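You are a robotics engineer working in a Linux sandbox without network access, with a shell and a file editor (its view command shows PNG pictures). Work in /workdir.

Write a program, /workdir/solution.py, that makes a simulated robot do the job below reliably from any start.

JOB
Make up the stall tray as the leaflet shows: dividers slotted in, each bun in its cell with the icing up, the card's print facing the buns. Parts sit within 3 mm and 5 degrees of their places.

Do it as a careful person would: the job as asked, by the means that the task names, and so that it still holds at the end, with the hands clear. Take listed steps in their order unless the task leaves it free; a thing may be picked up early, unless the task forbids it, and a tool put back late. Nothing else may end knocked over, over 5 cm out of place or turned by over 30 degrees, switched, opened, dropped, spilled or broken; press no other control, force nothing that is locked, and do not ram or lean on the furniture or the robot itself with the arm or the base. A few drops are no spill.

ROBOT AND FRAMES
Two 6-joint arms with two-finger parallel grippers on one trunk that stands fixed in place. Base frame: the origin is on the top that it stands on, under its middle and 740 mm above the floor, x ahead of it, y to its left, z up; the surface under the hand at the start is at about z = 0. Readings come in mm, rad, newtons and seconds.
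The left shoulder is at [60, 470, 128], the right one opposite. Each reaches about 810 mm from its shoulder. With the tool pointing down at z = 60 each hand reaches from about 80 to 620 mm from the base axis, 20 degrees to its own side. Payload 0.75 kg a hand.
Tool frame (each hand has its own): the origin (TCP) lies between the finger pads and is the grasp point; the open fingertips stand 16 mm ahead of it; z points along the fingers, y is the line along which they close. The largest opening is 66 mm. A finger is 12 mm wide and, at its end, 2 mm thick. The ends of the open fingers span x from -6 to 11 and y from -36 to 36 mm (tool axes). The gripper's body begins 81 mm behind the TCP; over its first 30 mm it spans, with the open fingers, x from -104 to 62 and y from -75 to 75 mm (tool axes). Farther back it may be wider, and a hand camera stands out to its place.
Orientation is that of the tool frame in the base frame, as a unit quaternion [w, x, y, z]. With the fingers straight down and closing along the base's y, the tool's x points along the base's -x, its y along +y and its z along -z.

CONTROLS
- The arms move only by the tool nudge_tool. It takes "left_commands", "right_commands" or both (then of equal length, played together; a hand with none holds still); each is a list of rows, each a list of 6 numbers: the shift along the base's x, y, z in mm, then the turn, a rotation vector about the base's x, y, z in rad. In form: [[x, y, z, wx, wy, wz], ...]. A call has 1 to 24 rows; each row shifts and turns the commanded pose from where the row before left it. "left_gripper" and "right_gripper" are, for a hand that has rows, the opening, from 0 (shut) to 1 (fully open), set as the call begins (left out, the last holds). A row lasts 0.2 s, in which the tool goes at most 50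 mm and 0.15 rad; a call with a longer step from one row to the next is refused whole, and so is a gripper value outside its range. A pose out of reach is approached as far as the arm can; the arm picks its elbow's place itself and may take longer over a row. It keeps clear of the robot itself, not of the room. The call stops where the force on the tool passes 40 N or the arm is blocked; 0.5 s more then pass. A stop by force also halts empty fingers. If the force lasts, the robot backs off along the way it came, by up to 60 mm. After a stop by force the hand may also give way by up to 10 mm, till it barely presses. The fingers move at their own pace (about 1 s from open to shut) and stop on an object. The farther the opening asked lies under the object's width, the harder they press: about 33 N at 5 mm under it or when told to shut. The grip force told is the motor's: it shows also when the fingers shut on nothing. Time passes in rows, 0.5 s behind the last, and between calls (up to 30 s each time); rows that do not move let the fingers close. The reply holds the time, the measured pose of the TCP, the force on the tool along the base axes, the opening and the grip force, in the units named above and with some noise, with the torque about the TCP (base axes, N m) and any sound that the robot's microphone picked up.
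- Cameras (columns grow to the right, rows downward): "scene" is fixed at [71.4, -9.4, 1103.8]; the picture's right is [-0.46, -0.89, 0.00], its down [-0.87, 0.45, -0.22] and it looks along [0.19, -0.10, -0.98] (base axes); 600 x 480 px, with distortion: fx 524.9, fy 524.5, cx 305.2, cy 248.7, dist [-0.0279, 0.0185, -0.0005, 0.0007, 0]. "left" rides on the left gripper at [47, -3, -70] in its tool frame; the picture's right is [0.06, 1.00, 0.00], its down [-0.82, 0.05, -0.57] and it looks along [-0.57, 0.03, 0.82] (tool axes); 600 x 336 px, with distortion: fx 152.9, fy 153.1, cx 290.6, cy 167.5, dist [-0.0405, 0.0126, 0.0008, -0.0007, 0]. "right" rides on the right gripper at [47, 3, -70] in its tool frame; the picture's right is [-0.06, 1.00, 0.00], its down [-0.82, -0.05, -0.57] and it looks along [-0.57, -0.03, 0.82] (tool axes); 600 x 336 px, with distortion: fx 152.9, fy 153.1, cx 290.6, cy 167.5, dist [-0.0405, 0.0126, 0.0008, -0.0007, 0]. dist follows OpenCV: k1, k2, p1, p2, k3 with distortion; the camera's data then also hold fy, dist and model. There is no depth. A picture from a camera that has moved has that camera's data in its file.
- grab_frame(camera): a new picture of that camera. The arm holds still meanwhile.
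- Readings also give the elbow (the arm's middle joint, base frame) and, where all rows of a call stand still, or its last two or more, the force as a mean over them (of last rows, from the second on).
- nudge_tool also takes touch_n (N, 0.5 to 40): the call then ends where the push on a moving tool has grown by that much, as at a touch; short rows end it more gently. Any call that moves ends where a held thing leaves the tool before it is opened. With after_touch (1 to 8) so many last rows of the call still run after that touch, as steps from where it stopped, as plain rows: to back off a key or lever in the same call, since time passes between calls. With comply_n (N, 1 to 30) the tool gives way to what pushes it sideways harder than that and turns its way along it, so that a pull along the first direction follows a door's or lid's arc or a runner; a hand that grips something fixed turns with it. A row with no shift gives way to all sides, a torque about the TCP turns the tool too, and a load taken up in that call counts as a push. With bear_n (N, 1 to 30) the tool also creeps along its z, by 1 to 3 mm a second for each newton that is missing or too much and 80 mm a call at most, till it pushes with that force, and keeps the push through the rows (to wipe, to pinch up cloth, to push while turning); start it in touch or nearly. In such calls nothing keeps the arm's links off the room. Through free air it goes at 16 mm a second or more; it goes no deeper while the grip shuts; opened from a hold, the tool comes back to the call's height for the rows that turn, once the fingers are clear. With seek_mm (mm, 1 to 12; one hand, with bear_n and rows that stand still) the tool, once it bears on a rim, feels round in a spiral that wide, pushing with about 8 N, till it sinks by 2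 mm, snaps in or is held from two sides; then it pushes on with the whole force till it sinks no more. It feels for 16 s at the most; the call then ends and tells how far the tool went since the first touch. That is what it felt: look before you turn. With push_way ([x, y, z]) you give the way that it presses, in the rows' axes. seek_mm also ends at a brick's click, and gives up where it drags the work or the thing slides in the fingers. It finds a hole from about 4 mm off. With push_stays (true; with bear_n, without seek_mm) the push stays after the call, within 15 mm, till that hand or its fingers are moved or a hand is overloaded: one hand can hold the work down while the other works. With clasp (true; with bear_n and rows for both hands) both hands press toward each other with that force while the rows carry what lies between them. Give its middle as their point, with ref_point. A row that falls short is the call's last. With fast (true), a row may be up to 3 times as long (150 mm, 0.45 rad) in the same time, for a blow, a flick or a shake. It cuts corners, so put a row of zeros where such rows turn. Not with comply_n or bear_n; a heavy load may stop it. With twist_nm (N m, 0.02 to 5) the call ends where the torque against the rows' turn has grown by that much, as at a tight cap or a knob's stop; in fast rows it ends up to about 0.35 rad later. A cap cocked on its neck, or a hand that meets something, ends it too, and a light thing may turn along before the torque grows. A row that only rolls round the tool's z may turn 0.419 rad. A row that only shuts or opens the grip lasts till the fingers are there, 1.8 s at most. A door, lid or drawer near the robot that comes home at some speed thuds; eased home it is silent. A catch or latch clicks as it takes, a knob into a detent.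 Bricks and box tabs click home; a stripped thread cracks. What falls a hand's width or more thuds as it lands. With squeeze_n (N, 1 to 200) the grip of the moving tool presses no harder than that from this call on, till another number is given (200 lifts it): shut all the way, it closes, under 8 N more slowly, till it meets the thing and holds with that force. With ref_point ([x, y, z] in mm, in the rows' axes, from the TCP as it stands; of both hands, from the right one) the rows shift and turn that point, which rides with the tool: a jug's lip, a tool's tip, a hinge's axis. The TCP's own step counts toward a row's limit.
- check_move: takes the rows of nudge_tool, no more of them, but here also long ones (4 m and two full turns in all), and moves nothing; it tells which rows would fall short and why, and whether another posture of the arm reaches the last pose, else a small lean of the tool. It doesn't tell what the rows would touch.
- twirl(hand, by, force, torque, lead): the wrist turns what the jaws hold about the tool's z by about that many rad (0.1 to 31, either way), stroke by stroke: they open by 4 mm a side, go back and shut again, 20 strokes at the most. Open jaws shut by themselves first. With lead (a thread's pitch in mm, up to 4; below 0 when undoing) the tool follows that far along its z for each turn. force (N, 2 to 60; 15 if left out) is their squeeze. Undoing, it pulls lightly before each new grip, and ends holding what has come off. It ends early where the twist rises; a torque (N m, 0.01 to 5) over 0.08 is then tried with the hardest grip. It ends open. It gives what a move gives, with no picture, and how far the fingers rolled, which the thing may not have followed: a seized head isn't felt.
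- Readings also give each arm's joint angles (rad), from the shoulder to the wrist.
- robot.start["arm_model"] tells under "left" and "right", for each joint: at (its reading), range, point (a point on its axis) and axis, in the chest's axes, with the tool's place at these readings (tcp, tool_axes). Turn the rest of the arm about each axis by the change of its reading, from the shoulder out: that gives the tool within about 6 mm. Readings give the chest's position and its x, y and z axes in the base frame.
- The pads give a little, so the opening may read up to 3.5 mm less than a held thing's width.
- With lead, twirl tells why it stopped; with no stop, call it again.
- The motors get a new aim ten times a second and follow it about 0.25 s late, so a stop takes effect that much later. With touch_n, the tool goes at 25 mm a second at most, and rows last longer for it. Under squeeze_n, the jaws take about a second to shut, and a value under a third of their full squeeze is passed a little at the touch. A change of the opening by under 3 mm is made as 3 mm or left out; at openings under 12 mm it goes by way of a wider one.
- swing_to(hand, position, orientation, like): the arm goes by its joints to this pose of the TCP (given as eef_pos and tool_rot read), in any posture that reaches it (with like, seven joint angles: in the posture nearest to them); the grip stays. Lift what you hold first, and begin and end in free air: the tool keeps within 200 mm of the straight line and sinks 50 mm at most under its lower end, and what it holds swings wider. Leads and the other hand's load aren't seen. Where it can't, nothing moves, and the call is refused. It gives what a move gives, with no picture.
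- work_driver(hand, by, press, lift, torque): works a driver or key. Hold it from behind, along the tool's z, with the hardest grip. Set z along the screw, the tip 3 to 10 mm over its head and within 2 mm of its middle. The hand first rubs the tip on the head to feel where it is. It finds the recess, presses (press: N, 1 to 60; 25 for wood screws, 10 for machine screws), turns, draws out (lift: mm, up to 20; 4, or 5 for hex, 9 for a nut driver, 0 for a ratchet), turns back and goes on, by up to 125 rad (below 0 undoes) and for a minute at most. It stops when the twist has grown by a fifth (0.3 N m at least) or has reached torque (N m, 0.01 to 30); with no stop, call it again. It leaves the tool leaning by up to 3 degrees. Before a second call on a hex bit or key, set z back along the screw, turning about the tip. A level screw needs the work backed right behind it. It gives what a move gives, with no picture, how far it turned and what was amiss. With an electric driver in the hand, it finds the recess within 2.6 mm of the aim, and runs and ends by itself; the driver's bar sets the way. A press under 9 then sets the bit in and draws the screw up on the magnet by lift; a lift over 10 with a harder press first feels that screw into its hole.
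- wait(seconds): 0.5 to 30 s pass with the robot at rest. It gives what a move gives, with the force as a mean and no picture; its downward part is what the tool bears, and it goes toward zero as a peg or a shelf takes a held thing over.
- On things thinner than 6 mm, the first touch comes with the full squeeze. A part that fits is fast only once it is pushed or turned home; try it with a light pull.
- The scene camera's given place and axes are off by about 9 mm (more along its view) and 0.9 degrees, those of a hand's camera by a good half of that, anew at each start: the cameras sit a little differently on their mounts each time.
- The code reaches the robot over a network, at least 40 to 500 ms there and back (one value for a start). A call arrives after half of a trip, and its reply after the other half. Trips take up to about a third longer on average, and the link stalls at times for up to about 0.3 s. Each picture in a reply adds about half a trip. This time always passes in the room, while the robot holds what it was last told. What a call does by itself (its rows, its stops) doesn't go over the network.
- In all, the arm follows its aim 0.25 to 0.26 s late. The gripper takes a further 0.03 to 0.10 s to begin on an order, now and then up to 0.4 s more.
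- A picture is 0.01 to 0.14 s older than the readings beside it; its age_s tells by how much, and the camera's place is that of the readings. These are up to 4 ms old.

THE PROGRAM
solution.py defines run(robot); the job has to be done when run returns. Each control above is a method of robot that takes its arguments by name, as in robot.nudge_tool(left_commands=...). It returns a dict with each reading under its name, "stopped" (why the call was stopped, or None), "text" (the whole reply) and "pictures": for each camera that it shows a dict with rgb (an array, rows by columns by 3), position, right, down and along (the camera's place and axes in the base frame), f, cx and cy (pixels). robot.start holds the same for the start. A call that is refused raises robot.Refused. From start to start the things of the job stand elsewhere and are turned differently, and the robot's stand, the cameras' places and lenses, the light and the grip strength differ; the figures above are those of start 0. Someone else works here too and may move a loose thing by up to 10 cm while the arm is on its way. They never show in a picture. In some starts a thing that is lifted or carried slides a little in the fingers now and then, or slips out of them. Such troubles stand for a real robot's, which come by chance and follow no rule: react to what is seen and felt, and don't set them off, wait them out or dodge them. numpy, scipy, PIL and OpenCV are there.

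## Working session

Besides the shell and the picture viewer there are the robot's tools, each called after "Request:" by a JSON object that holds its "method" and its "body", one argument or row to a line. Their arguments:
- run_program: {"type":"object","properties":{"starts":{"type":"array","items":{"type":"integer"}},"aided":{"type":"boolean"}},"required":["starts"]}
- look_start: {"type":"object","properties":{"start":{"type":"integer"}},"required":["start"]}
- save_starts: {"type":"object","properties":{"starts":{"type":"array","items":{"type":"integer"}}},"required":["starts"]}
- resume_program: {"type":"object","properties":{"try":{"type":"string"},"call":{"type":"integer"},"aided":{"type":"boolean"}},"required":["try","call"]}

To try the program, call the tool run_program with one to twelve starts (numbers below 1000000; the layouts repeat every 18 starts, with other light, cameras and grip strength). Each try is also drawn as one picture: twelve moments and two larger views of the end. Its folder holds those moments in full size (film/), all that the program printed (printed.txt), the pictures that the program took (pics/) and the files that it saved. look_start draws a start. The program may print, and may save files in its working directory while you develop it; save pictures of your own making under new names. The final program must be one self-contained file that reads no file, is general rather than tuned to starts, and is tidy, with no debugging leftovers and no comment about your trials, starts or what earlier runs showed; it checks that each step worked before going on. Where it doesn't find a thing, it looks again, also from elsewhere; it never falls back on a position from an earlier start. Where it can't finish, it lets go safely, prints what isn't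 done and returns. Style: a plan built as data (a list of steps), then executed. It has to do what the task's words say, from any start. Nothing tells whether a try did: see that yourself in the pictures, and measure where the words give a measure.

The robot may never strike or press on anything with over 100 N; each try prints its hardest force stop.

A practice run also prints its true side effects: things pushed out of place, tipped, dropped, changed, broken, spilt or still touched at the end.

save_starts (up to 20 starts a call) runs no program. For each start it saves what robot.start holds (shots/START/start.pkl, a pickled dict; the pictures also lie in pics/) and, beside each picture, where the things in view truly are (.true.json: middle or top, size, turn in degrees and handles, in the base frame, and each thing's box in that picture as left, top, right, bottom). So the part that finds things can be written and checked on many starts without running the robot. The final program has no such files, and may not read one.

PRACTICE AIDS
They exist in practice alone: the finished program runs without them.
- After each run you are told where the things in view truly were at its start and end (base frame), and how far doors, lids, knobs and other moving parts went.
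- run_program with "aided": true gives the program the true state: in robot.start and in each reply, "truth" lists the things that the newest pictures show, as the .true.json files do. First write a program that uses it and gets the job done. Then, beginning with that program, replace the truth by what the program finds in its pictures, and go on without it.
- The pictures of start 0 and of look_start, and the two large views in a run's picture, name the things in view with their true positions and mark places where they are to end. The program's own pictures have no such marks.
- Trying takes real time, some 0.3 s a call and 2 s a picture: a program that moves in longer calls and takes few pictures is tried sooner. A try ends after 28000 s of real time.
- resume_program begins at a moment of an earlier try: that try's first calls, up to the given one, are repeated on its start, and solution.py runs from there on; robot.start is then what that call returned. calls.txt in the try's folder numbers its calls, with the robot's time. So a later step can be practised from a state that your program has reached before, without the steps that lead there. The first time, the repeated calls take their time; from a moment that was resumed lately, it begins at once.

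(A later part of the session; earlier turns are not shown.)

```bash
cd /workdir && ls && wc -l src/*.py && cat src/a_geom.py src/b_shapes.py
```

```text
__pycache__
build.sh
buns1.pkl
buns2.pkl
buns3.pkl
bunset.py
calls.py
dev_diag.py
dev_ins.py
dev_survey.py
devlog.py
ed.py
exp.py
fing0.pkl
fing1.pkl
fing2.pkl
fing3.pkl
fit005.pkl
inhand.pkl
inhand2.pkl
kin.py
lib.py
mont.py
moves.py
o1.txt
o2.txt
pics
pl1.pkl
pl2.pkl
plateset.py
rep.py
runs
shots
show.py
slips.py
solution.py
src
src_012
start0
strip.py
surv.pkl
t1.py
t10.py
t11.py
t12.py
t13.py
t14.py
t15.py
t16.py
t17.py
t18.py
t19.py
t2.py
t20.py
t21.py
t22.py
t23.py
t24.py
t25.py
t26.py
t27.py
t28.py
t29.py
t3.py
t30.py
t31.py
t32.py
t33.py
t34.py
t35.py
t36.py
t37.py
t38.py
t39.py
t4.py
t40.py
t41.py
t42.py
t43.py
t44.py
t45.py
t46.py
t47.py
t48.py
t49.py
t5.py
t50.py
t6.py
t7.py
t8.py
t9.py
v
vis0.py
  108 src/a_geom.py
  254 src/b_shapes.py
  245 src/c_vision.py
  205 src/d_arm.py
  223 src/e_bench.py
  186 src/f_motion.py
  306 src/g_plates.py
  151 src/h_buns.py
  103 src/i_job.py
 1781 total
import itertools

import cv2
import numpy as np
from scipy import ndimage, spatial
from scipy.sparse import csgraph

# ---------------------------------------------------------------- geometry (mm, rad)

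EX, EY, EZ = np.eye(3)
DEG = np.pi / 180


def rot(w):
    return cv2.Rodrigues(np.asarray(w, float))[0]


def rotvec(R):
    s = np.array([R[2, 1] - R[1, 2], R[0, 2] - R[2, 0], R[1, 0] - R[0, 1]]) / 2
    c, n = (np.trace(R) - 1) / 2, np.linalg.norm(s)
    if c < -0.99:
        return cv2.Rodrigues(np.ascontiguousarray(R))[0].ravel()
    return s * (np.arctan2(n, c) / n if n > 1e-12 else 1.0)


def pose(p=(0, 0, 0), R=np.eye(3)):
    T = np.eye(4)
    T[:3, :3], T[:3, 3] = R, p
    return T


def flat(x, y, z=0.0, yaw=0.0):
    return pose((x, y, z), rot(EZ * yaw))


def twist(v):
    return pose(v[:3], rot(v[3:]))


def untwist(T):
    return np.r_[T[:3, 3], rotvec(T[:3, :3])]


def inv(T):
    return pose(-T[:3, :3].T @ T[:3, 3], T[:3, :3].T)


def apply(T, P):
    return np.asarray(P, float) @ T[:3, :3].T + T[:3, 3]


def gap(A, B):
    """Shift and turn, in the outer frame's axes, that take pose B to pose A."""
    return np.r_[A[:3, 3] - B[:3, 3], rotvec(A[:3, :3] @ B[:3, :3].T)]


def moved(T, v):
    """Pose T shifted by v[:3] and turned about its own origin by v[3:], in the outer frame's axes."""
    return pose(T[:3, 3] + v[:3], rot(v[3:]) @ T[:3, :3] if len(v) > 3 else T[:3, :3])


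def raised(T, height):
    return moved(T, height * EZ)


def yaw_of(T):
    return np.arctan2(T[1, 0], T[0, 0])


def wrap(a):
    return (a + np.pi) % (2 * np.pi) - np.pi


def unit(v):
    return v / np.maximum(np.linalg.norm(v, axis=-1, keepdims=True), 1e-9)


def quat_to_rot(q):
    q = unit(np.asarray(q, float))
    return rot(unit(q[1:]) * 2 * np.arctan2(np.linalg.norm(q[1:]), q[0]))


def adjoint(T):
    """Carries a small shift and turn from the frame that T places to the outer frame."""
    R = T[:3, :3]
    return np.block([[R, np.cross(T[:3, 3], R.T).T], [np.zeros((3, 3)), R]])


def spread(*sigmas):
    return np.diag(np.square(sigmas))


def box_distance(P, lo, hi):
    """Signed distance of points from axis-parallel boxes."""
    d = np.maximum(lo - P, P - hi)
    return np.linalg.norm(np.maximum(d, 0), axis=-1) + np.minimum(d.max(-1), 0)


def box_points(box, pitch):
    """Points on the faces of a box (x0, x1, y0, y1, z0, z1)."""
    box = np.reshape(box, (3, 2))
    ticks = [np.linspace(a, b, int(np.ceil((b - a) / pitch)) + 1) for a, b in box]
    P = np.stack(np.meshgrid(*ticks), -1).reshape(-1, 3)
    return P[((P == box[:, 0]) | (P == box[:, 1])).any(1)]


class Trouble(Exception):
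    """A step did not work."""


# ---------------------------------------------------------------- shapes

TABLE_COLOUR, CRUST = np.array([[120.0, 125.0, 118.0], [130.0, 80.0, 15.0]])


def ramp(value, low, high):
    return np.clip((value - low) / (high - low), 0, 1)


def likeness(shade, colour, slack):
    """How well (0 to 1) log colours over the table's match a colour in brightness, red over green, green over blue."""
    off = (shade - np.log((colour + 4) / (TABLE_COLOUR + 4))) @ [[1 / 3, 1, 0], [1 / 3, -1, 1], [1 / 3, 0, -1]]
    return ramp(np.abs(off / slack).max(-1), 1.2, 0.8)


def cast_rays(bodies, origin, ways):
    """How far each ray runs till it meets one of the placed bodies, and the colour there."""
    nearest, colour = np.full(len(ways), np.inf), np.tile(TABLE_COLOUR, (len(ways), 1))
    for body, T in bodies:
        t, c = body.cast(apply(inv(T), origin), ways @ T[:3, :3])
        nearer = t < nearest
        nearest[nearer], colour[nearer] = t[nearer], c[nearer]
    return nearest, colour


class Shape:
    """A body with edges: points on them, their directions, and the edge that each point is on."""

    SPACING, ASIDE, HIDES_ITSELF = 3, 1, True

    def set_edges(self, edges):
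        length = np.linalg.norm(edges[:, 1] - edges[:, 0], axis=1)
        count = np.maximum(np.round(length), 2).astype(int)
        self.edges, self.edge_of = edges, np.repeat(np.arange(len(count)), count)
        share = np.concatenate([(np.arange(n) + 0.5) / n for n in count])
        a, b = edges[self.edge_of, 0], edges[self.edge_of, 1]
        self.points, self.ways = a + share[:, None] * (b - a), unit(b - a)
        self.to_end = np.minimum(share, 1 - share) * length[self.edge_of]

    def outline(self, view, T, others):
        """Visible edge points, the normals in the picture, the step in log colour across them, edge numbers.

        others are the placed bodies round about; with None for them, a step of any kind will do."""
        P = apply(T, self.points)
        uv = view.project(P)
        run = (view.project(P + 0.1 * self.ways @ T[:3, :3].T) - uv) * 10
        scale = np.linalg.norm(run, axis=1)
        seen = view.shows(P) & (self.to_end * scale > 1.2)
        seen &= np.diff(np.floor(np.cumsum(scale * seen) / self.SPACING), prepend=-1) > 0
        i, bodies, eye = np.flatnonzero(seen), [(self, T), *(others or ())], np.zeros(3)
        i = i[cast_rays(bodies if self.HIDES_ITSELF else bodies[1:], eye, P[i])[0] > 1 - 0.05 / P[i, 2]]
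        normal = unit(run[i]) @ [[0, 1], [-1, 0]]
        aside = np.c_[normal / view.focal, np.zeros(len(i))] * self.ASIDE
        before, behind = (cast_rays(bodies, eye, P[i] / P[i, 2:] + s * aside)[1] for s in (-1, 1))
        return self.points[i], normal, np.log(behind / before) * (others is not None), self.edge_of[i]

    def judge(self, profile, wanted):
        """The size of each step along colour profiles across the outline, and how like an edge it is (0 to 1)."""
        rise, level = profile[:, 5:-1] - profile[:, 1:-5], (profile[:, 5:-1] + profile[:, 1:-5]) / 2 + 12
        known = np.abs(wanted).max(1) > 0.05
        way = unit(np.where(known[:, None], wanted, 1.0))[:, None]
        size, relative = (rise * way).sum(-1), (rise / level * way).sum(-1)
        size[~known], relative[~known] = np.abs(size[~known]), 0.7 * np.abs(relative[~known])
        return size, ramp(relative, 0.08, 0.48)


class Solid(Shape):
    """Blocks less cuts, each (x0, x1, y0, y1, z0, z1); colours of the faces toward -x, +x, -y, +y, -z, +z.

    The arms keep a berth from it besides their own."""

    def __init__(self, blocks, cuts, colours, berth=0.0):
        self.colours, self.berth = np.array(colours, float), berth
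        blocks, cuts = np.reshape(blocks, (-1, 3, 2)), np.reshape(cuts, (-1, 3, 2))
        ticks = [np.unique(np.round(np.r_[blocks[:, k].ravel(), cuts[:, k].ravel()], 6)) for k in range(3)]
        mids = np.stack(np.meshgrid(*[(t[1:] + t[:-1]) / 2 for t in ticks], indexing="ij"), -1)[..., None, :]

        def inside(boxes):
            return ((mids > boxes[:, :, 0]) & (mids < boxes[:, :, 1])).all(-1).any(-1)

        full = inside(blocks) & ~inside(cuts)
        self.boxes = self._merge(full.copy(), ticks)
        self.bounds = np.array([self.boxes[:, 0].min(0), self.boxes[:, 1].max(0)])
        self.set_edges(self._edges(full, ticks))

    @staticmethod
    def _merge(left, ticks):
        boxes = []
        while left.any():
            lo = np.argwhere(left)[0]
            hi = lo + 1
            for k, grow in enumerate(np.eye(3, dtype=int)):
                while hi[k] < left.shape[k] and left[tuple(map(slice, lo, hi + grow))].all():
                    hi[k] += 1
            left[tuple(map(slice, lo, hi))] = False
            boxes.append([[ticks[k][i[k]] for k in range(3)] for i in (lo, hi)])
        return np.array(boxes)

    @staticmethod
    def _edges(full, ticks):
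        edges = []
        for k in range(3):
            a, b = (k + 1) % 3, (k + 2) % 3
            f = np.pad(full, 1).transpose(a, b, k).astype(int)
            code = f[:-1, :-1] + 2 * f[1:, :-1] + 4 * f[:-1, 1:] + 8 * f[1:, 1:]
            code[~np.isin(code, (1, 2, 4, 8, 7, 11, 13, 14))] = 0
            for i, j in np.argwhere(code.any(-1)):
                breaks = np.flatnonzero(np.diff(code[i, j]))
                for s, e in zip(breaks[:-1], breaks[1:]):
                    if code[i, j, e]:
                        ends = np.zeros((2, 3))
                        ends[:, a], ends[:, b], ends[:, k] = ticks[a][i], ticks[b][j], (ticks[k][s], ticks[k][e])
                        edges.append(ends)
        return np.array(edges)

    def cast(self, origin, ways):
        ways = np.where(np.abs(ways) < 1e-9, 1e-9, ways)
        t = (self.boxes[None] - origin) / ways[:, None, None, :]
        near, far = np.minimum(t[:, :, 0], t[:, :, 1]), np.maximum(t[:, :, 0], t[:, :, 1]).min(-1)
        enter = near.max(-1)
        enter[(enter > far) | (enter < 0)] = np.inf
        rays, box = np.arange(len(ways)), enter.argmin(1)
        axis = near[rays, box].argmax(-1)
        return enter[rays, box], self.colours[2 * axis + (ways[rays, axis] < 0)]

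    def distance(self, P):
        return box_distance(P[:, None], self.boxes[:, 0], self.boxes[:, 1]).min(1) - self.berth


class Group(Shape):
    """Placed solids that move as one, with riders whose own edges are left out."""

    def __init__(self, parts, riders=()):
        self.parts = [*parts, *riders]
        self.set_edges(np.vstack([apply(T, solid.edges) for solid, T in parts]))

    def cast(self, origin, ways):
        return cast_rays(self.parts, origin, ways)


class Dome(Shape):
    """A bun, with its origin at its middle and the icing toward z; slack is how far the icing's tint may be off."""

    SPACING, ASIDE, HIDES_ITSELF = 2, 2, False
    RADIUS, HALF_HEIGHT, WAIST, POWERS = 27.8, 19.0, -4.0, (3.0, 2.6)

    def __init__(self, icing, light, stretch=(1, 1, 1)):
        self.icing, self.slack = np.array(icing, float), (light, 0.19, 0.27)
        self.bounds = np.outer([-1, 1], [self.RADIUS, self.RADIUS, self.HALF_HEIGHT])
        self.skin = self._skin(72, 41) * stretch
        self.faces = np.unique(spatial.ConvexHull(self._skin(20, 11) * stretch).equations.round(4), axis=0)

    def squeezed(self, opening):
        """The bun as it bulges between fingers that close along its y."""
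        across = min((opening + 1) / (2 * self.RADIUS), 1)
        return Dome(self.icing, self.slack[0], across ** np.array([-0.15, 1, -0.1]))

    def _skin(self, around, up):
        turn, rise = np.meshgrid(np.arange(around) * 2 * np.pi / around, np.linspace(-1.4, 1.4, up))
        power = np.where(rise < 0, *self.POWERS)
        scale = (np.cos(rise) ** power + np.abs(np.sin(rise)) ** power) ** (-1 / power)
        r, z = self.RADIUS * np.cos(rise) * scale, np.sin(rise) * scale
        z = self.WAIST + z * (self.HALF_HEIGHT - np.sign(z) * self.WAIST)
        return np.stack([r * np.cos(turn), r * np.sin(turn), z], -1).reshape(-1, 3)

    def outline(self, view, T, others):
        P = apply(T, self.skin)
        rim = cv2.convexHull((P[:, :2] / np.maximum(P[:, 2:], 1)).astype(np.float32), returnPoints=False).ravel()
        self.points = self.skin[rim]
        run = (np.roll(self.points, -1, axis=0) - np.roll(self.points, 1, axis=0)) / 2
        self.ways, self.to_end, self.edge_of = run, np.full(len(rim), 99), np.arange(len(rim)) * 6 // len(rim)
        return super().outline(view, T, others)

    def judge(self, profile, wanted):
        """The outline may be icing or crust anywhere, on an unknown ground any sharp step, but has no crust outside."""
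        if wanted.any():
            judge = super().judge
            size, strength = np.maximum(judge(profile, wanted), judge(profile, wanted + np.log(CRUST / self.icing)))
        else:
            rise, level = profile[:, 5:-1] - profile[:, 1:-5], (profile[:, 5:-1] + profile[:, 1:-5]) / 2 + 20
            broad = ndimage.uniform_filter1d(rise, 11, axis=1)
            size, sharp, broad = np.linalg.norm([rise, rise / level, broad / level], axis=-1)
            strength = ramp(sharp - 0.8 * broad, 0.04, 0.2)
        red, _, blue = profile[:, :-6].transpose(2, 0, 1)
        return size, strength * ramp((red - blue) / (red + blue + 8), 0.7, 0.55)

    def iced(self, view, T):
        """Whether the top of the bun has the tint of its icing rather than that of crust."""
        top = view.colours(view.project(apply(T, self.skin[self.skin[:, 2] > 16]))[None])[0]
        seen, icing, crust = np.diff(np.log(np.array([np.median(top, axis=0), self.icing, CRUST]) + 4))
        return np.linalg.norm(seen - icing) < np.linalg.norm(seen - crust)

    def cast(self, origin, ways):
        rate, height = ways @ self.faces[:, :3].T, self.faces[:, :3] @ origin + self.faces[:, 3]
        t = -height / np.where(np.abs(rate) < 1e-9, 1e-9, rate)
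        enter, leave = np.where(rate < 0, t, -1e9).max(1), np.where(rate < 0, 1e9, t).min(1)
        return np.where((enter > 0) & (enter < leave), enter, np.inf), np.tile(self.icing, (len(ways), 1))

    def distance(self, P):
        return (P @ self.faces[:, :3].T + self.faces[:, 3]).max(1)


class Fingers(Shape):
    """The gripper's fingers at an opening, in the tool frame, as its own camera sees them."""

    LINES = np.array([[[7.4, -0.2, 16.0], [0.5, -0.2, 16.0]], [[-4.1, 0.3, 10.8], [-27.4, 6.9, -50.9]],
                      [[16.4, 20.7, -28.5], [8.9, 3.2, 10.1]], [[6.4, 4.7, -29.0], [9.1, 6.2, -42.8]],
                      [[12.3, 6.5, -46.0], [17.9, 7.1, -52.2]], [[15.9, 7.5, -55.0], [4.3, 7.5, -55.0]]])
    HULLS = ([[8, 0, 16], [-2, 0, 16], [8, 2, 16], [-2, 2, 16], [17, 5.5, -39], [19, 26, -40], [-30, 7.5, -57]],
             [[x, y, z] for x, z in ((17, -38), (26, -47), (27.5, -53), (23, -59), (-25, -62)) for y in (7.5, 29)],
             [[x, y, z] for x, z in ((19, -58), (20, -80), (-22, -58), (-24, -80)) for y in (8, 30)])

    def __init__(self, opening):
        half = EY * opening / 2
        self.hulls = [(np.array(hull) + half) * [1, s, 1] for hull in self.HULLS for s in (1, -1)]
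        self.set_edges(np.vstack([self.LINES + half, ((self.LINES + half) * [1, -1, 1])[:, ::-1]]))

    def outline(self, view, T, others):
        P = apply(T, self.points)
        i = np.flatnonzero(view.shows(P))
        run = view.project(P[i] + 0.1 * self.ways[i] @ T[:3, :3].T) - view.project(P[i])
        return self.points[i], unit(run) @ [[0, 1], [-1, 0]], np.ones((len(i), 3)), self.edge_of[i]


# ---------------------------------------------------------------- the kit
# Tray frame: origin on the table under the middle of the cells, y toward the wall with the card's slot.
# A plate (divider or card) has its origin at the middle of its lower edge, x along it and z up.

DARK_WOOD = [(65, 40, 24)] * 5 + [(125, 85, 62)]
LIGHT_WOOD = [(105, 75, 35)] * 5 + [(200, 165, 105)]
PRINT, PAPER = (150, 125, 40), (200, 195, 180)
PITCH, FLOOR, RIM = 72.0, 6.0, 28.0

TRAY = Solid([(-153.5, 153.5, -81.3, 97.5, 0, RIM)],
             [(-141.6, 141.6, -69.6, 69.6, FLOOR, RIM), (-146.6, 146.6, -3.2, 3.2, FLOOR, RIM),
              (-41.4, 41.4, 81.35, 85.6, FLOOR, RIM)]
             + [(k * PITCH - 3.2, k * PITCH + 3.2, -74.6, 74.6, FLOOR, RIM) for k in (-1, 0, 1)], DARK_WOOD)
STAND = Solid([(-150, 150, -78, 78, 0, 6), (-120, -110, -78, 78, 0, 14), (-30, -20, -78, 78, 0, 14),
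               (105, 115, 42, 78, 0, 14), (60, 70, -38, -2, 0, 24), (110, 120, -38, -2, 0, 24)], [], DARK_WOOD)
LONG = Solid([(-146, 146, -2.5, 2.5, 0, 22)],
             [(k * PITCH - 3.1, k * PITCH + 3.1, -3, 3, 11, 22) for k in (-1, 0, 1)], LIGHT_WOOD)
SHORT = Solid([(-74, 74, -2.5, 2.5, 0, 22)], [(-3.1, 3.1, -3, 3, 0, 11)], LIGHT_WOOD)
CARD = Solid([(-40, 40, -1.5, 1.5, 0, 70)], [], [PAPER, PAPER, PRINT, (150, 148, 135), PAPER, (235, 232, 220)], 4)
BUNS = {"strawberry bun": Dome((222, 133, 156), 0.5), "vanilla bun": Dome((222, 217, 199), 0.3),
        "pandan bun": Dome((125, 168, 71), 0.6), "chocolate bun": Dome((65, 46, 39), 0.55)}
LEAFLET = Solid([(0, 1, -210, 210, 0, 297)], [], [(215, 212, 195)] * 6)
LEAFLET_LEAN = pose(8 * EZ, rot(EY * 30 * DEG))
BACK, FRONT = 1, -1


def cell(column, row):
    return flat((column - 1.5) * PITCH, row * PITCH / 2, FLOOR + Dome.HALF_HEIGHT)
```

```bash
cd /workdir && cat src/c_vision.py
```

```text
# ---------------------------------------------------------------- fitting shapes to pictures

WIDE = ((14, 6), (8, 3), (4, 1.5), (2.5, 0.7), (2, 0.45))
NEAR = ((6, 2.5), (3, 1.2), (2, 0.6), (2, 0.45))


class View:
    """A picture with its lens, the camera's pose as told, and a mask of what the robot does not hide."""

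    def __init__(self, camera, picture):
        self.camera, self.image = camera, picture["rgb"].astype(np.float32)
        self.focal = np.array([picture["f"], picture.get("fy", picture["f"])])
        self.centre = np.array([picture["cx"], picture["cy"]])
        self.dist = np.array(picture.get("dist", np.zeros(5)), float)
        U, _, V = np.linalg.svd(np.array([picture["right"], picture["down"], picture["along"]]).T)
        self.told = pose(picture["position"], U @ V)
        self.free = np.ones(self.image.shape[:2], np.uint8)

    def project(self, P):
        z = np.maximum(P[..., 2], 1e-3)
        x, y = np.clip(P[..., 0] / z, -2.6, 2.6), np.clip(P[..., 1] / z, -2.6, 2.6)
        k1, k2, p1, p2, k3 = self.dist
        r2 = x * x + y * y
        g = 1 + r2 * (k1 + r2 * (k2 + r2 * k3))
        return np.stack([x * g + 2 * p1 * x * y + p2 * (r2 + 2 * x * x),
                         y * g + 2 * p2 * x * y + p1 * (r2 + 2 * y * y)], -1) * self.focal + self.centre

    def covers(self, P):
        """Whether points, in the camera's frame, lie in the picture."""
        uv = self.project(P)
        ahead = (P[..., 2] > 15) & (np.hypot(P[..., 0], P[..., 1]) < 1.9 * P[..., 2])
        return ahead & ((uv > 2.5) & (uv < np.array(self.free.shape[::-1]) - 3.5)).all(-1)

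    def shows(self, P):
        """Whether such points lie in the part of the picture that the robot does not hide."""
        seen = self.covers(P)
        u, v = np.round(self.project(P[seen])).astype(int).T
        seen[seen] = self.free[v, u] > 0
        return seen

    def hide(self, P, margin):
        """Masks out the convex hull of points in the camera's frame."""
        P = P[P[:, 2] > 3]
        if len(P) > 2:
            hull = cv2.convexHull(np.round(self.project(P)).astype(np.int32))
            cv2.fillConvexPoly(self.free, hull, 0)
            cv2.polylines(self.free, [hull], True, 0, 2 * margin + 1)

    def colours(self, uv):
        uv = uv.astype(np.float32)
        return cv2.remap(self.image, uv[..., 0], uv[..., 1], cv2.INTER_LINEAR, borderMode=cv2.BORDER_REPLICATE)

    def steps(self, shape, uv, normal, wanted, reach):
        """Offsets along the normals, and how strongly the shape's edge shows there (0 to 1)."""
        s = np.arange(-reach - 2, reach + 2.1, 0.5)
        line, along = uv[:, None] + s[:, None] * normal[:, None], (normal @ [[0, -1], [1, 0]])[:, None]
        size, strength = shape.judge(sum(self.colours(line + k * along) for k in (-1, 0, 1)) / 3, wanted)
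        a, b, c = size[:, :-2], size[:, 1:-1], size[:, 2:]
        peak = (b > a) & (b >= c) & (b > 0)
        return s[4:-4] + 0.25 * (c - a) / np.maximum(2 * b - a - c, 1e-6) * peak, strength[:, 1:-1] * peak


class Fit:
    """The pose T of a shape in a camera's frame, drawn from a guess onto the edges in the picture.

    doubt is the covariance of the guess and info what the picture tells, both in the shape's own frame;
    score (0 to 1) is how much of the outline was found."""

    def __init__(self, view, shape, guess, doubt, others=(), stages=WIDE, start=None):
        self.T = guess if start is None else start
        prior = np.linalg.inv(doubt)
        for reach, sigma in stages:
            self.points, normal, wanted, edge = shape.outline(view, self.T, others)
            self.count, self.score, self.info = len(edge), 0.0, np.zeros((6, 6))
            if self.count < 8:
                self.found = np.zeros(self.count)
                return
            origin = view.project(apply(self.T, self.points))
            offset, strength = view.steps(shape, origin, normal, wanted, reach)
            crowd = 1 + np.bincount(edge)[edge] / 15
            for _ in range(6):
                P = apply(self.T, self.points)
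                uv = view.project(P)
                G = np.stack([((view.project(P + 0.01 * e) - uv) * normal).sum(1) for e in self.T[:3, :3].T], 1) * 100
                J = np.c_[G, np.cross(self.points, G)]
                miss = offset - ((uv - origin) * normal).sum(1)[:, None]
                likely = strength * np.exp(-0.5 * (miss / sigma) ** 2)
                total = likely.sum(1)
                self.found = total / (total + 0.15)
                weighted = J.T * (self.found / sigma ** 2 / crowd)
                self.info = weighted @ J
                pull = weighted @ ((likely * miss).sum(1) / (total + 1e-9)) - prior @ untwist(inv(guess) @ self.T)
                self.T = self.T @ twist(np.linalg.solve(self.info + prior, pull))
            plain = np.clip(np.abs(wanted).max(1) / 0.4, 0.15, 1)
            self.score = float(self.found @ plain / plain.sum())


def best_fit(view, shape, guess, doubt, others=(), good=0.72):
    """A fit from the guess and, if that is not good, from starts all over its doubt till a fair one comes again."""
    loose = 4 * doubt + spread(3, 3, 3, 0.02, 0.02, 0.02)
    best, again = Fit(view, shape, guess, loose, others, NEAR), 0
    starts = np.random.default_rng(0).normal(size=(24, 6)) @ np.linalg.cholesky(doubt).T * 1.3
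    for start in [np.zeros(6), *starts]:
        if best.score > good - 0.05 * again:
            break
        fit = Fit(view, shape, guess, loose, others, WIDE, guess @ twist(start))
        same = np.linalg.norm(gap(fit.T, best.T)[:3]) < 1.5
        if fit.score > best.score and fit.count > 0.5 * best.count:
            best, again = fit, again * same
        again += same
    return best


class Strip:
    """A plate between the fingers, which their camera sees edge on: a thin ridge of one tint, with steps at corners."""

    STEP = 0.1 * DEG
    RAYS = np.arange(-850, 850) * STEP
    SEARCH = (((12, 8, 55 * DEG), (33, 13, 161), 4.5), ((1.5, 2, 1.2 * DEG), (31, 21, 25), 1.7))
    SWUNG, KNOCKED = np.array([[1.5, 2.5, 25 * DEG], [6, 5, 12 * DEG]])
    AREA, P1, P2 = 0.05, 3, 6

    def __init__(self, view, shape, T):
        def sample(aside):
            return np.log(view.colours(view.project(apply(T, P + aside[..., None] * EY))).mean(0) + 12)

        self.eye, half = inv(T)[:3, 3] * [1, 0, 1], shape.bounds[1, 1]
        self.corners = np.array([a for a, b in shape.edges if abs(a[1] - b[1]) > 1]) * [1, 0, 1]
        self.open = shape.cast(self.eye, self.corners - self.eye)[0] > 0.995
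        ways = np.c_[np.sin(self.RAYS), 0 * self.RAYS, -np.cos(self.RAYS)]
        depth = shape.cast(self.eye, ways)[0]
        hit = np.isfinite(depth)
        P = self.eye + ways * np.interp(self.RAYS, self.RAYS[hit], depth[hit])[:, None]
        seen, beside = view.covers(apply(T, P)), half + np.outer([2, 3], apply(T, P)[:, 2] / view.focal[0])
        colour = sample(np.outer([-0.4, 0, 0.4], half))
        ridge = np.min([np.linalg.norm(colour - sample(way * beside), axis=1) for way in (1, -1)], axis=0)
        tint = colour @ [[-1, 1], [2, -1], [-1, 0]]
        unlike = np.linalg.norm(tint - np.median(tint[hit & seen], axis=0), axis=1)
        odds = np.clip(2 * np.log(20 * ridge + 0.4) - 55 * unlike + 0.5, -3, 3) * seen
        before, after = (np.roll(ndimage.uniform_filter1d(ramp(odds, -3, 3), 11), shift) for shift in (11, -11))
        sharp, broad = (ndimage.gaussian_filter1d(colour, sigma, axis=0, order=1) for sigma in (2, 10))
        size = np.linalg.norm(sharp, axis=1) - np.linalg.norm(broad, axis=1)
        steps = ramp(size, 0.008, 0.04) * (size == ndimage.maximum_filter1d(size, 7)) * seen
        self.marks = steps * [150 * after * (1.1 - before), 150 * before * (1.1 - after),
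                              20 + 40 * np.minimum(before, after)]
        self.area = np.cumsum(self.AREA * odds)

    def merit(self, moves, pad, blur):
        """The log odds of moves of the plate in its own plane: along x and z, and a turn about the pad.

        Its lower corners may be hidden in a slot."""
        first, last, inner = np.log1p(blur * ndimage.gaussian_filter1d(self.marks, blur))
        x, _, z = (self.corners - pad).T[:, :, None]
        cos, sin = np.cos(moves[:, 2]), np.sin(moves[:, 2])
        angle = np.arctan2(cos * x + sin * z + moves[:, 0] + pad[0] - self.eye[0],
                           sin * x - cos * z - moves[:, 1] - pad[2] + self.eye[2])
        ray = np.clip(np.round((angle - self.RAYS[0]) / self.STEP).astype(int), 0, len(self.RAYS) - 1)
        merits = []
        for ends in (ray, ray[self.corners[:, 2] > 0]):
            low, high, within = ends.min(0), ends.max(0), ray[self.open]
            between = (inner[within] * (within > low + 8) * (within < high - 8)).sum(0)
            merits.append(first[low] + last[high] + between + self.area[high] - self.area[low])
        return np.max(merits, axis=0)

    def slide(self, pad, doubt):
        """How the plate has most likely slid and turned: mostly within the doubt, but at times it swings or is knocked."""
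        best = np.zeros(3)
        for reach, counts, blur in self.SEARCH:
            ticks = map(np.linspace, np.negative(reach), reach, counts)
            moves = best + np.stack(np.meshgrid(*ticks), -1).reshape(-1, 3)
            prior = [-((moves / sigma) ** 2).sum(1) / 2 - np.log(np.prod(sigma)) - rarity
                     for sigma, rarity in ((doubt, 0), (self.SWUNG, self.P1), (self.KNOCKED, self.P2))]
            best = moves[np.argmax(self.merit(moves, pad, blur) + np.max(prior, axis=0))]
        return pose(pad + (best[0], 0, best[1]), rot(EY * best[2])) @ pose(-pad)


class TopView:
    """A picture laid out on a level plane; shade is the log of its colours over the bare table's there."""

    STEP = 3.0
    XY = np.stack(np.meshgrid(np.arange(-60, 820, STEP), np.arange(-820, 900, STEP), indexing="ij"), -1)

    def __init__(self, view, eye, z):
        x, y = self.XY.transpose(2, 0, 1)
        P = apply(inv(eye), np.stack([x, y, np.full_like(x, z)], -1))
        self.seen, colour = view.shows(P), np.log(view.colours(view.project(P)) + 4)
        bench = self.seen & (x > 0) & (x < 480) & (np.abs(y) < 620) & (np.ptp(colour, axis=-1) < 0.3)
        bench &= colour.min(-1) > 3.6
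        x, y = np.clip(x, 0, 520) / 300 - 1, np.clip(y, -620, 620) / 500
        terms = np.stack([x ** 0, x, y, x * x, x * y, y * y], -1)
        A, b = np.vstack([terms[bench], np.eye(6)[:1]])[::-7], np.vstack([colour[bench], np.log(TABLE_COLOUR)])[::-7]
        left = b - np.median(b, axis=0)
        for scale in (0.3, 0.15, 0.1, 0.06):
            weighted = A.T / (1 + (left ** 2).sum(1) / (3 * scale ** 2)) ** 2
            table = np.linalg.solve(weighted @ A + np.diag([0, 3, 3, 6, 6, 6]), weighted @ b)
            left = b - A @ table
        self.shade = colour - terms @ table

    def peaks(self, marks, kernel, size, yaws, least, apart, most):
        """The poses at which a kernel, a function of x and y that reaches as far as size, meets the marks best."""
        n = int(size / self.STEP) + 1
        offsets = np.stack(np.meshgrid(*[np.arange(-n, n + 1) * self.STEP] * 2, indexing="ij"), -1)
        evidence, maps = np.where(self.seen, marks - 0.4, 0).astype(np.float32), []
        for yaw in yaws:
            weights = kernel(*(offsets @ rot(EZ * yaw)[:2, :2]).transpose(2, 0, 1)).astype(np.float32)
            best = np.maximum(0.6 * weights, -0.4 * weights).sum()
            maps.append(cv2.filter2D(evidence, -1, weights / best, borderType=cv2.BORDER_CONSTANT))
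        merit, turn, poses = np.max(maps, 0), np.argmax(maps, 0), []
        while len(poses) < most and merit.max() > least:
            i, j = np.unravel_index(merit.argmax(), merit.shape)
            poses.append(flat(*self.XY[i, j], 0, yaws[turn[i, j]]))
            cv2.circle(merit, (int(j), int(i)), int(apart / self.STEP), -1.0, -1)
        return poses

    def wood(self):
        r, g, b = self.shade.transpose(2, 0, 1)
        return ramp(r - g, 0.08, 0.23) * ramp(r - b, 0.12, 0.32) * (r < 0.7)

    def fixtures(self):
        """Poses of wooden rectangles of about the size of the tray and the stand."""
        def kernel(x, y):
            out = np.maximum(np.abs(x) - 152, np.abs(y) - 85)
            return np.select([out < -15, out < 0, out < 15], [0.5, 2.0, -2.0], 0)
        return self.peaks(self.wood(), kernel, 195, np.arange(0, 180, 3) * DEG, 0.15, 100, 3)

    def leaflets(self):
        """Poses of the feet of the white boards, with x pointing behind them."""
        def kernel(x, y):
            behind = np.select([np.abs(y) < 210, np.abs(y) < 240], [1.0, -1.0], 0) * ((x > 0) & (x < 45))
            return behind - 2.0 * ((x > -20) & (x <= 0) & (np.abs(y) < 210))
        white = cv2.morphologyEx(ramp(self.shade[..., :2].min(-1), 0.08, 0.25), cv2.MORPH_CLOSE, np.ones((9, 9)))
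        return self.peaks(white, kernel, 250, np.arange(-40, 41, 2) * DEG, 0.3, 380, 2)

    def buns(self, shape):
        """Poses of round patches of a bun's icing and crust."""
        def kernel(x, y):
            return np.select([np.hypot(x, y) < r for r in (21, 30, 39)], [1.0, 0.0, -0.35], 0)
        icing, crust = likeness(self.shade, shape.icing, shape.slack), likeness(self.shade, CRUST, (1.0, 0.25, 0.7))
        return self.peaks(icing + 0.5 * crust, kernel, 39, [0.0], 0.4, 45, 6)

    def bare(self):
        grey = (np.ptp(self.shade, axis=-1) < 0.14) & (self.shade.max(-1) < 0.22) & (self.shade.min(-1) > -0.6)
        return grey & self.seen
```

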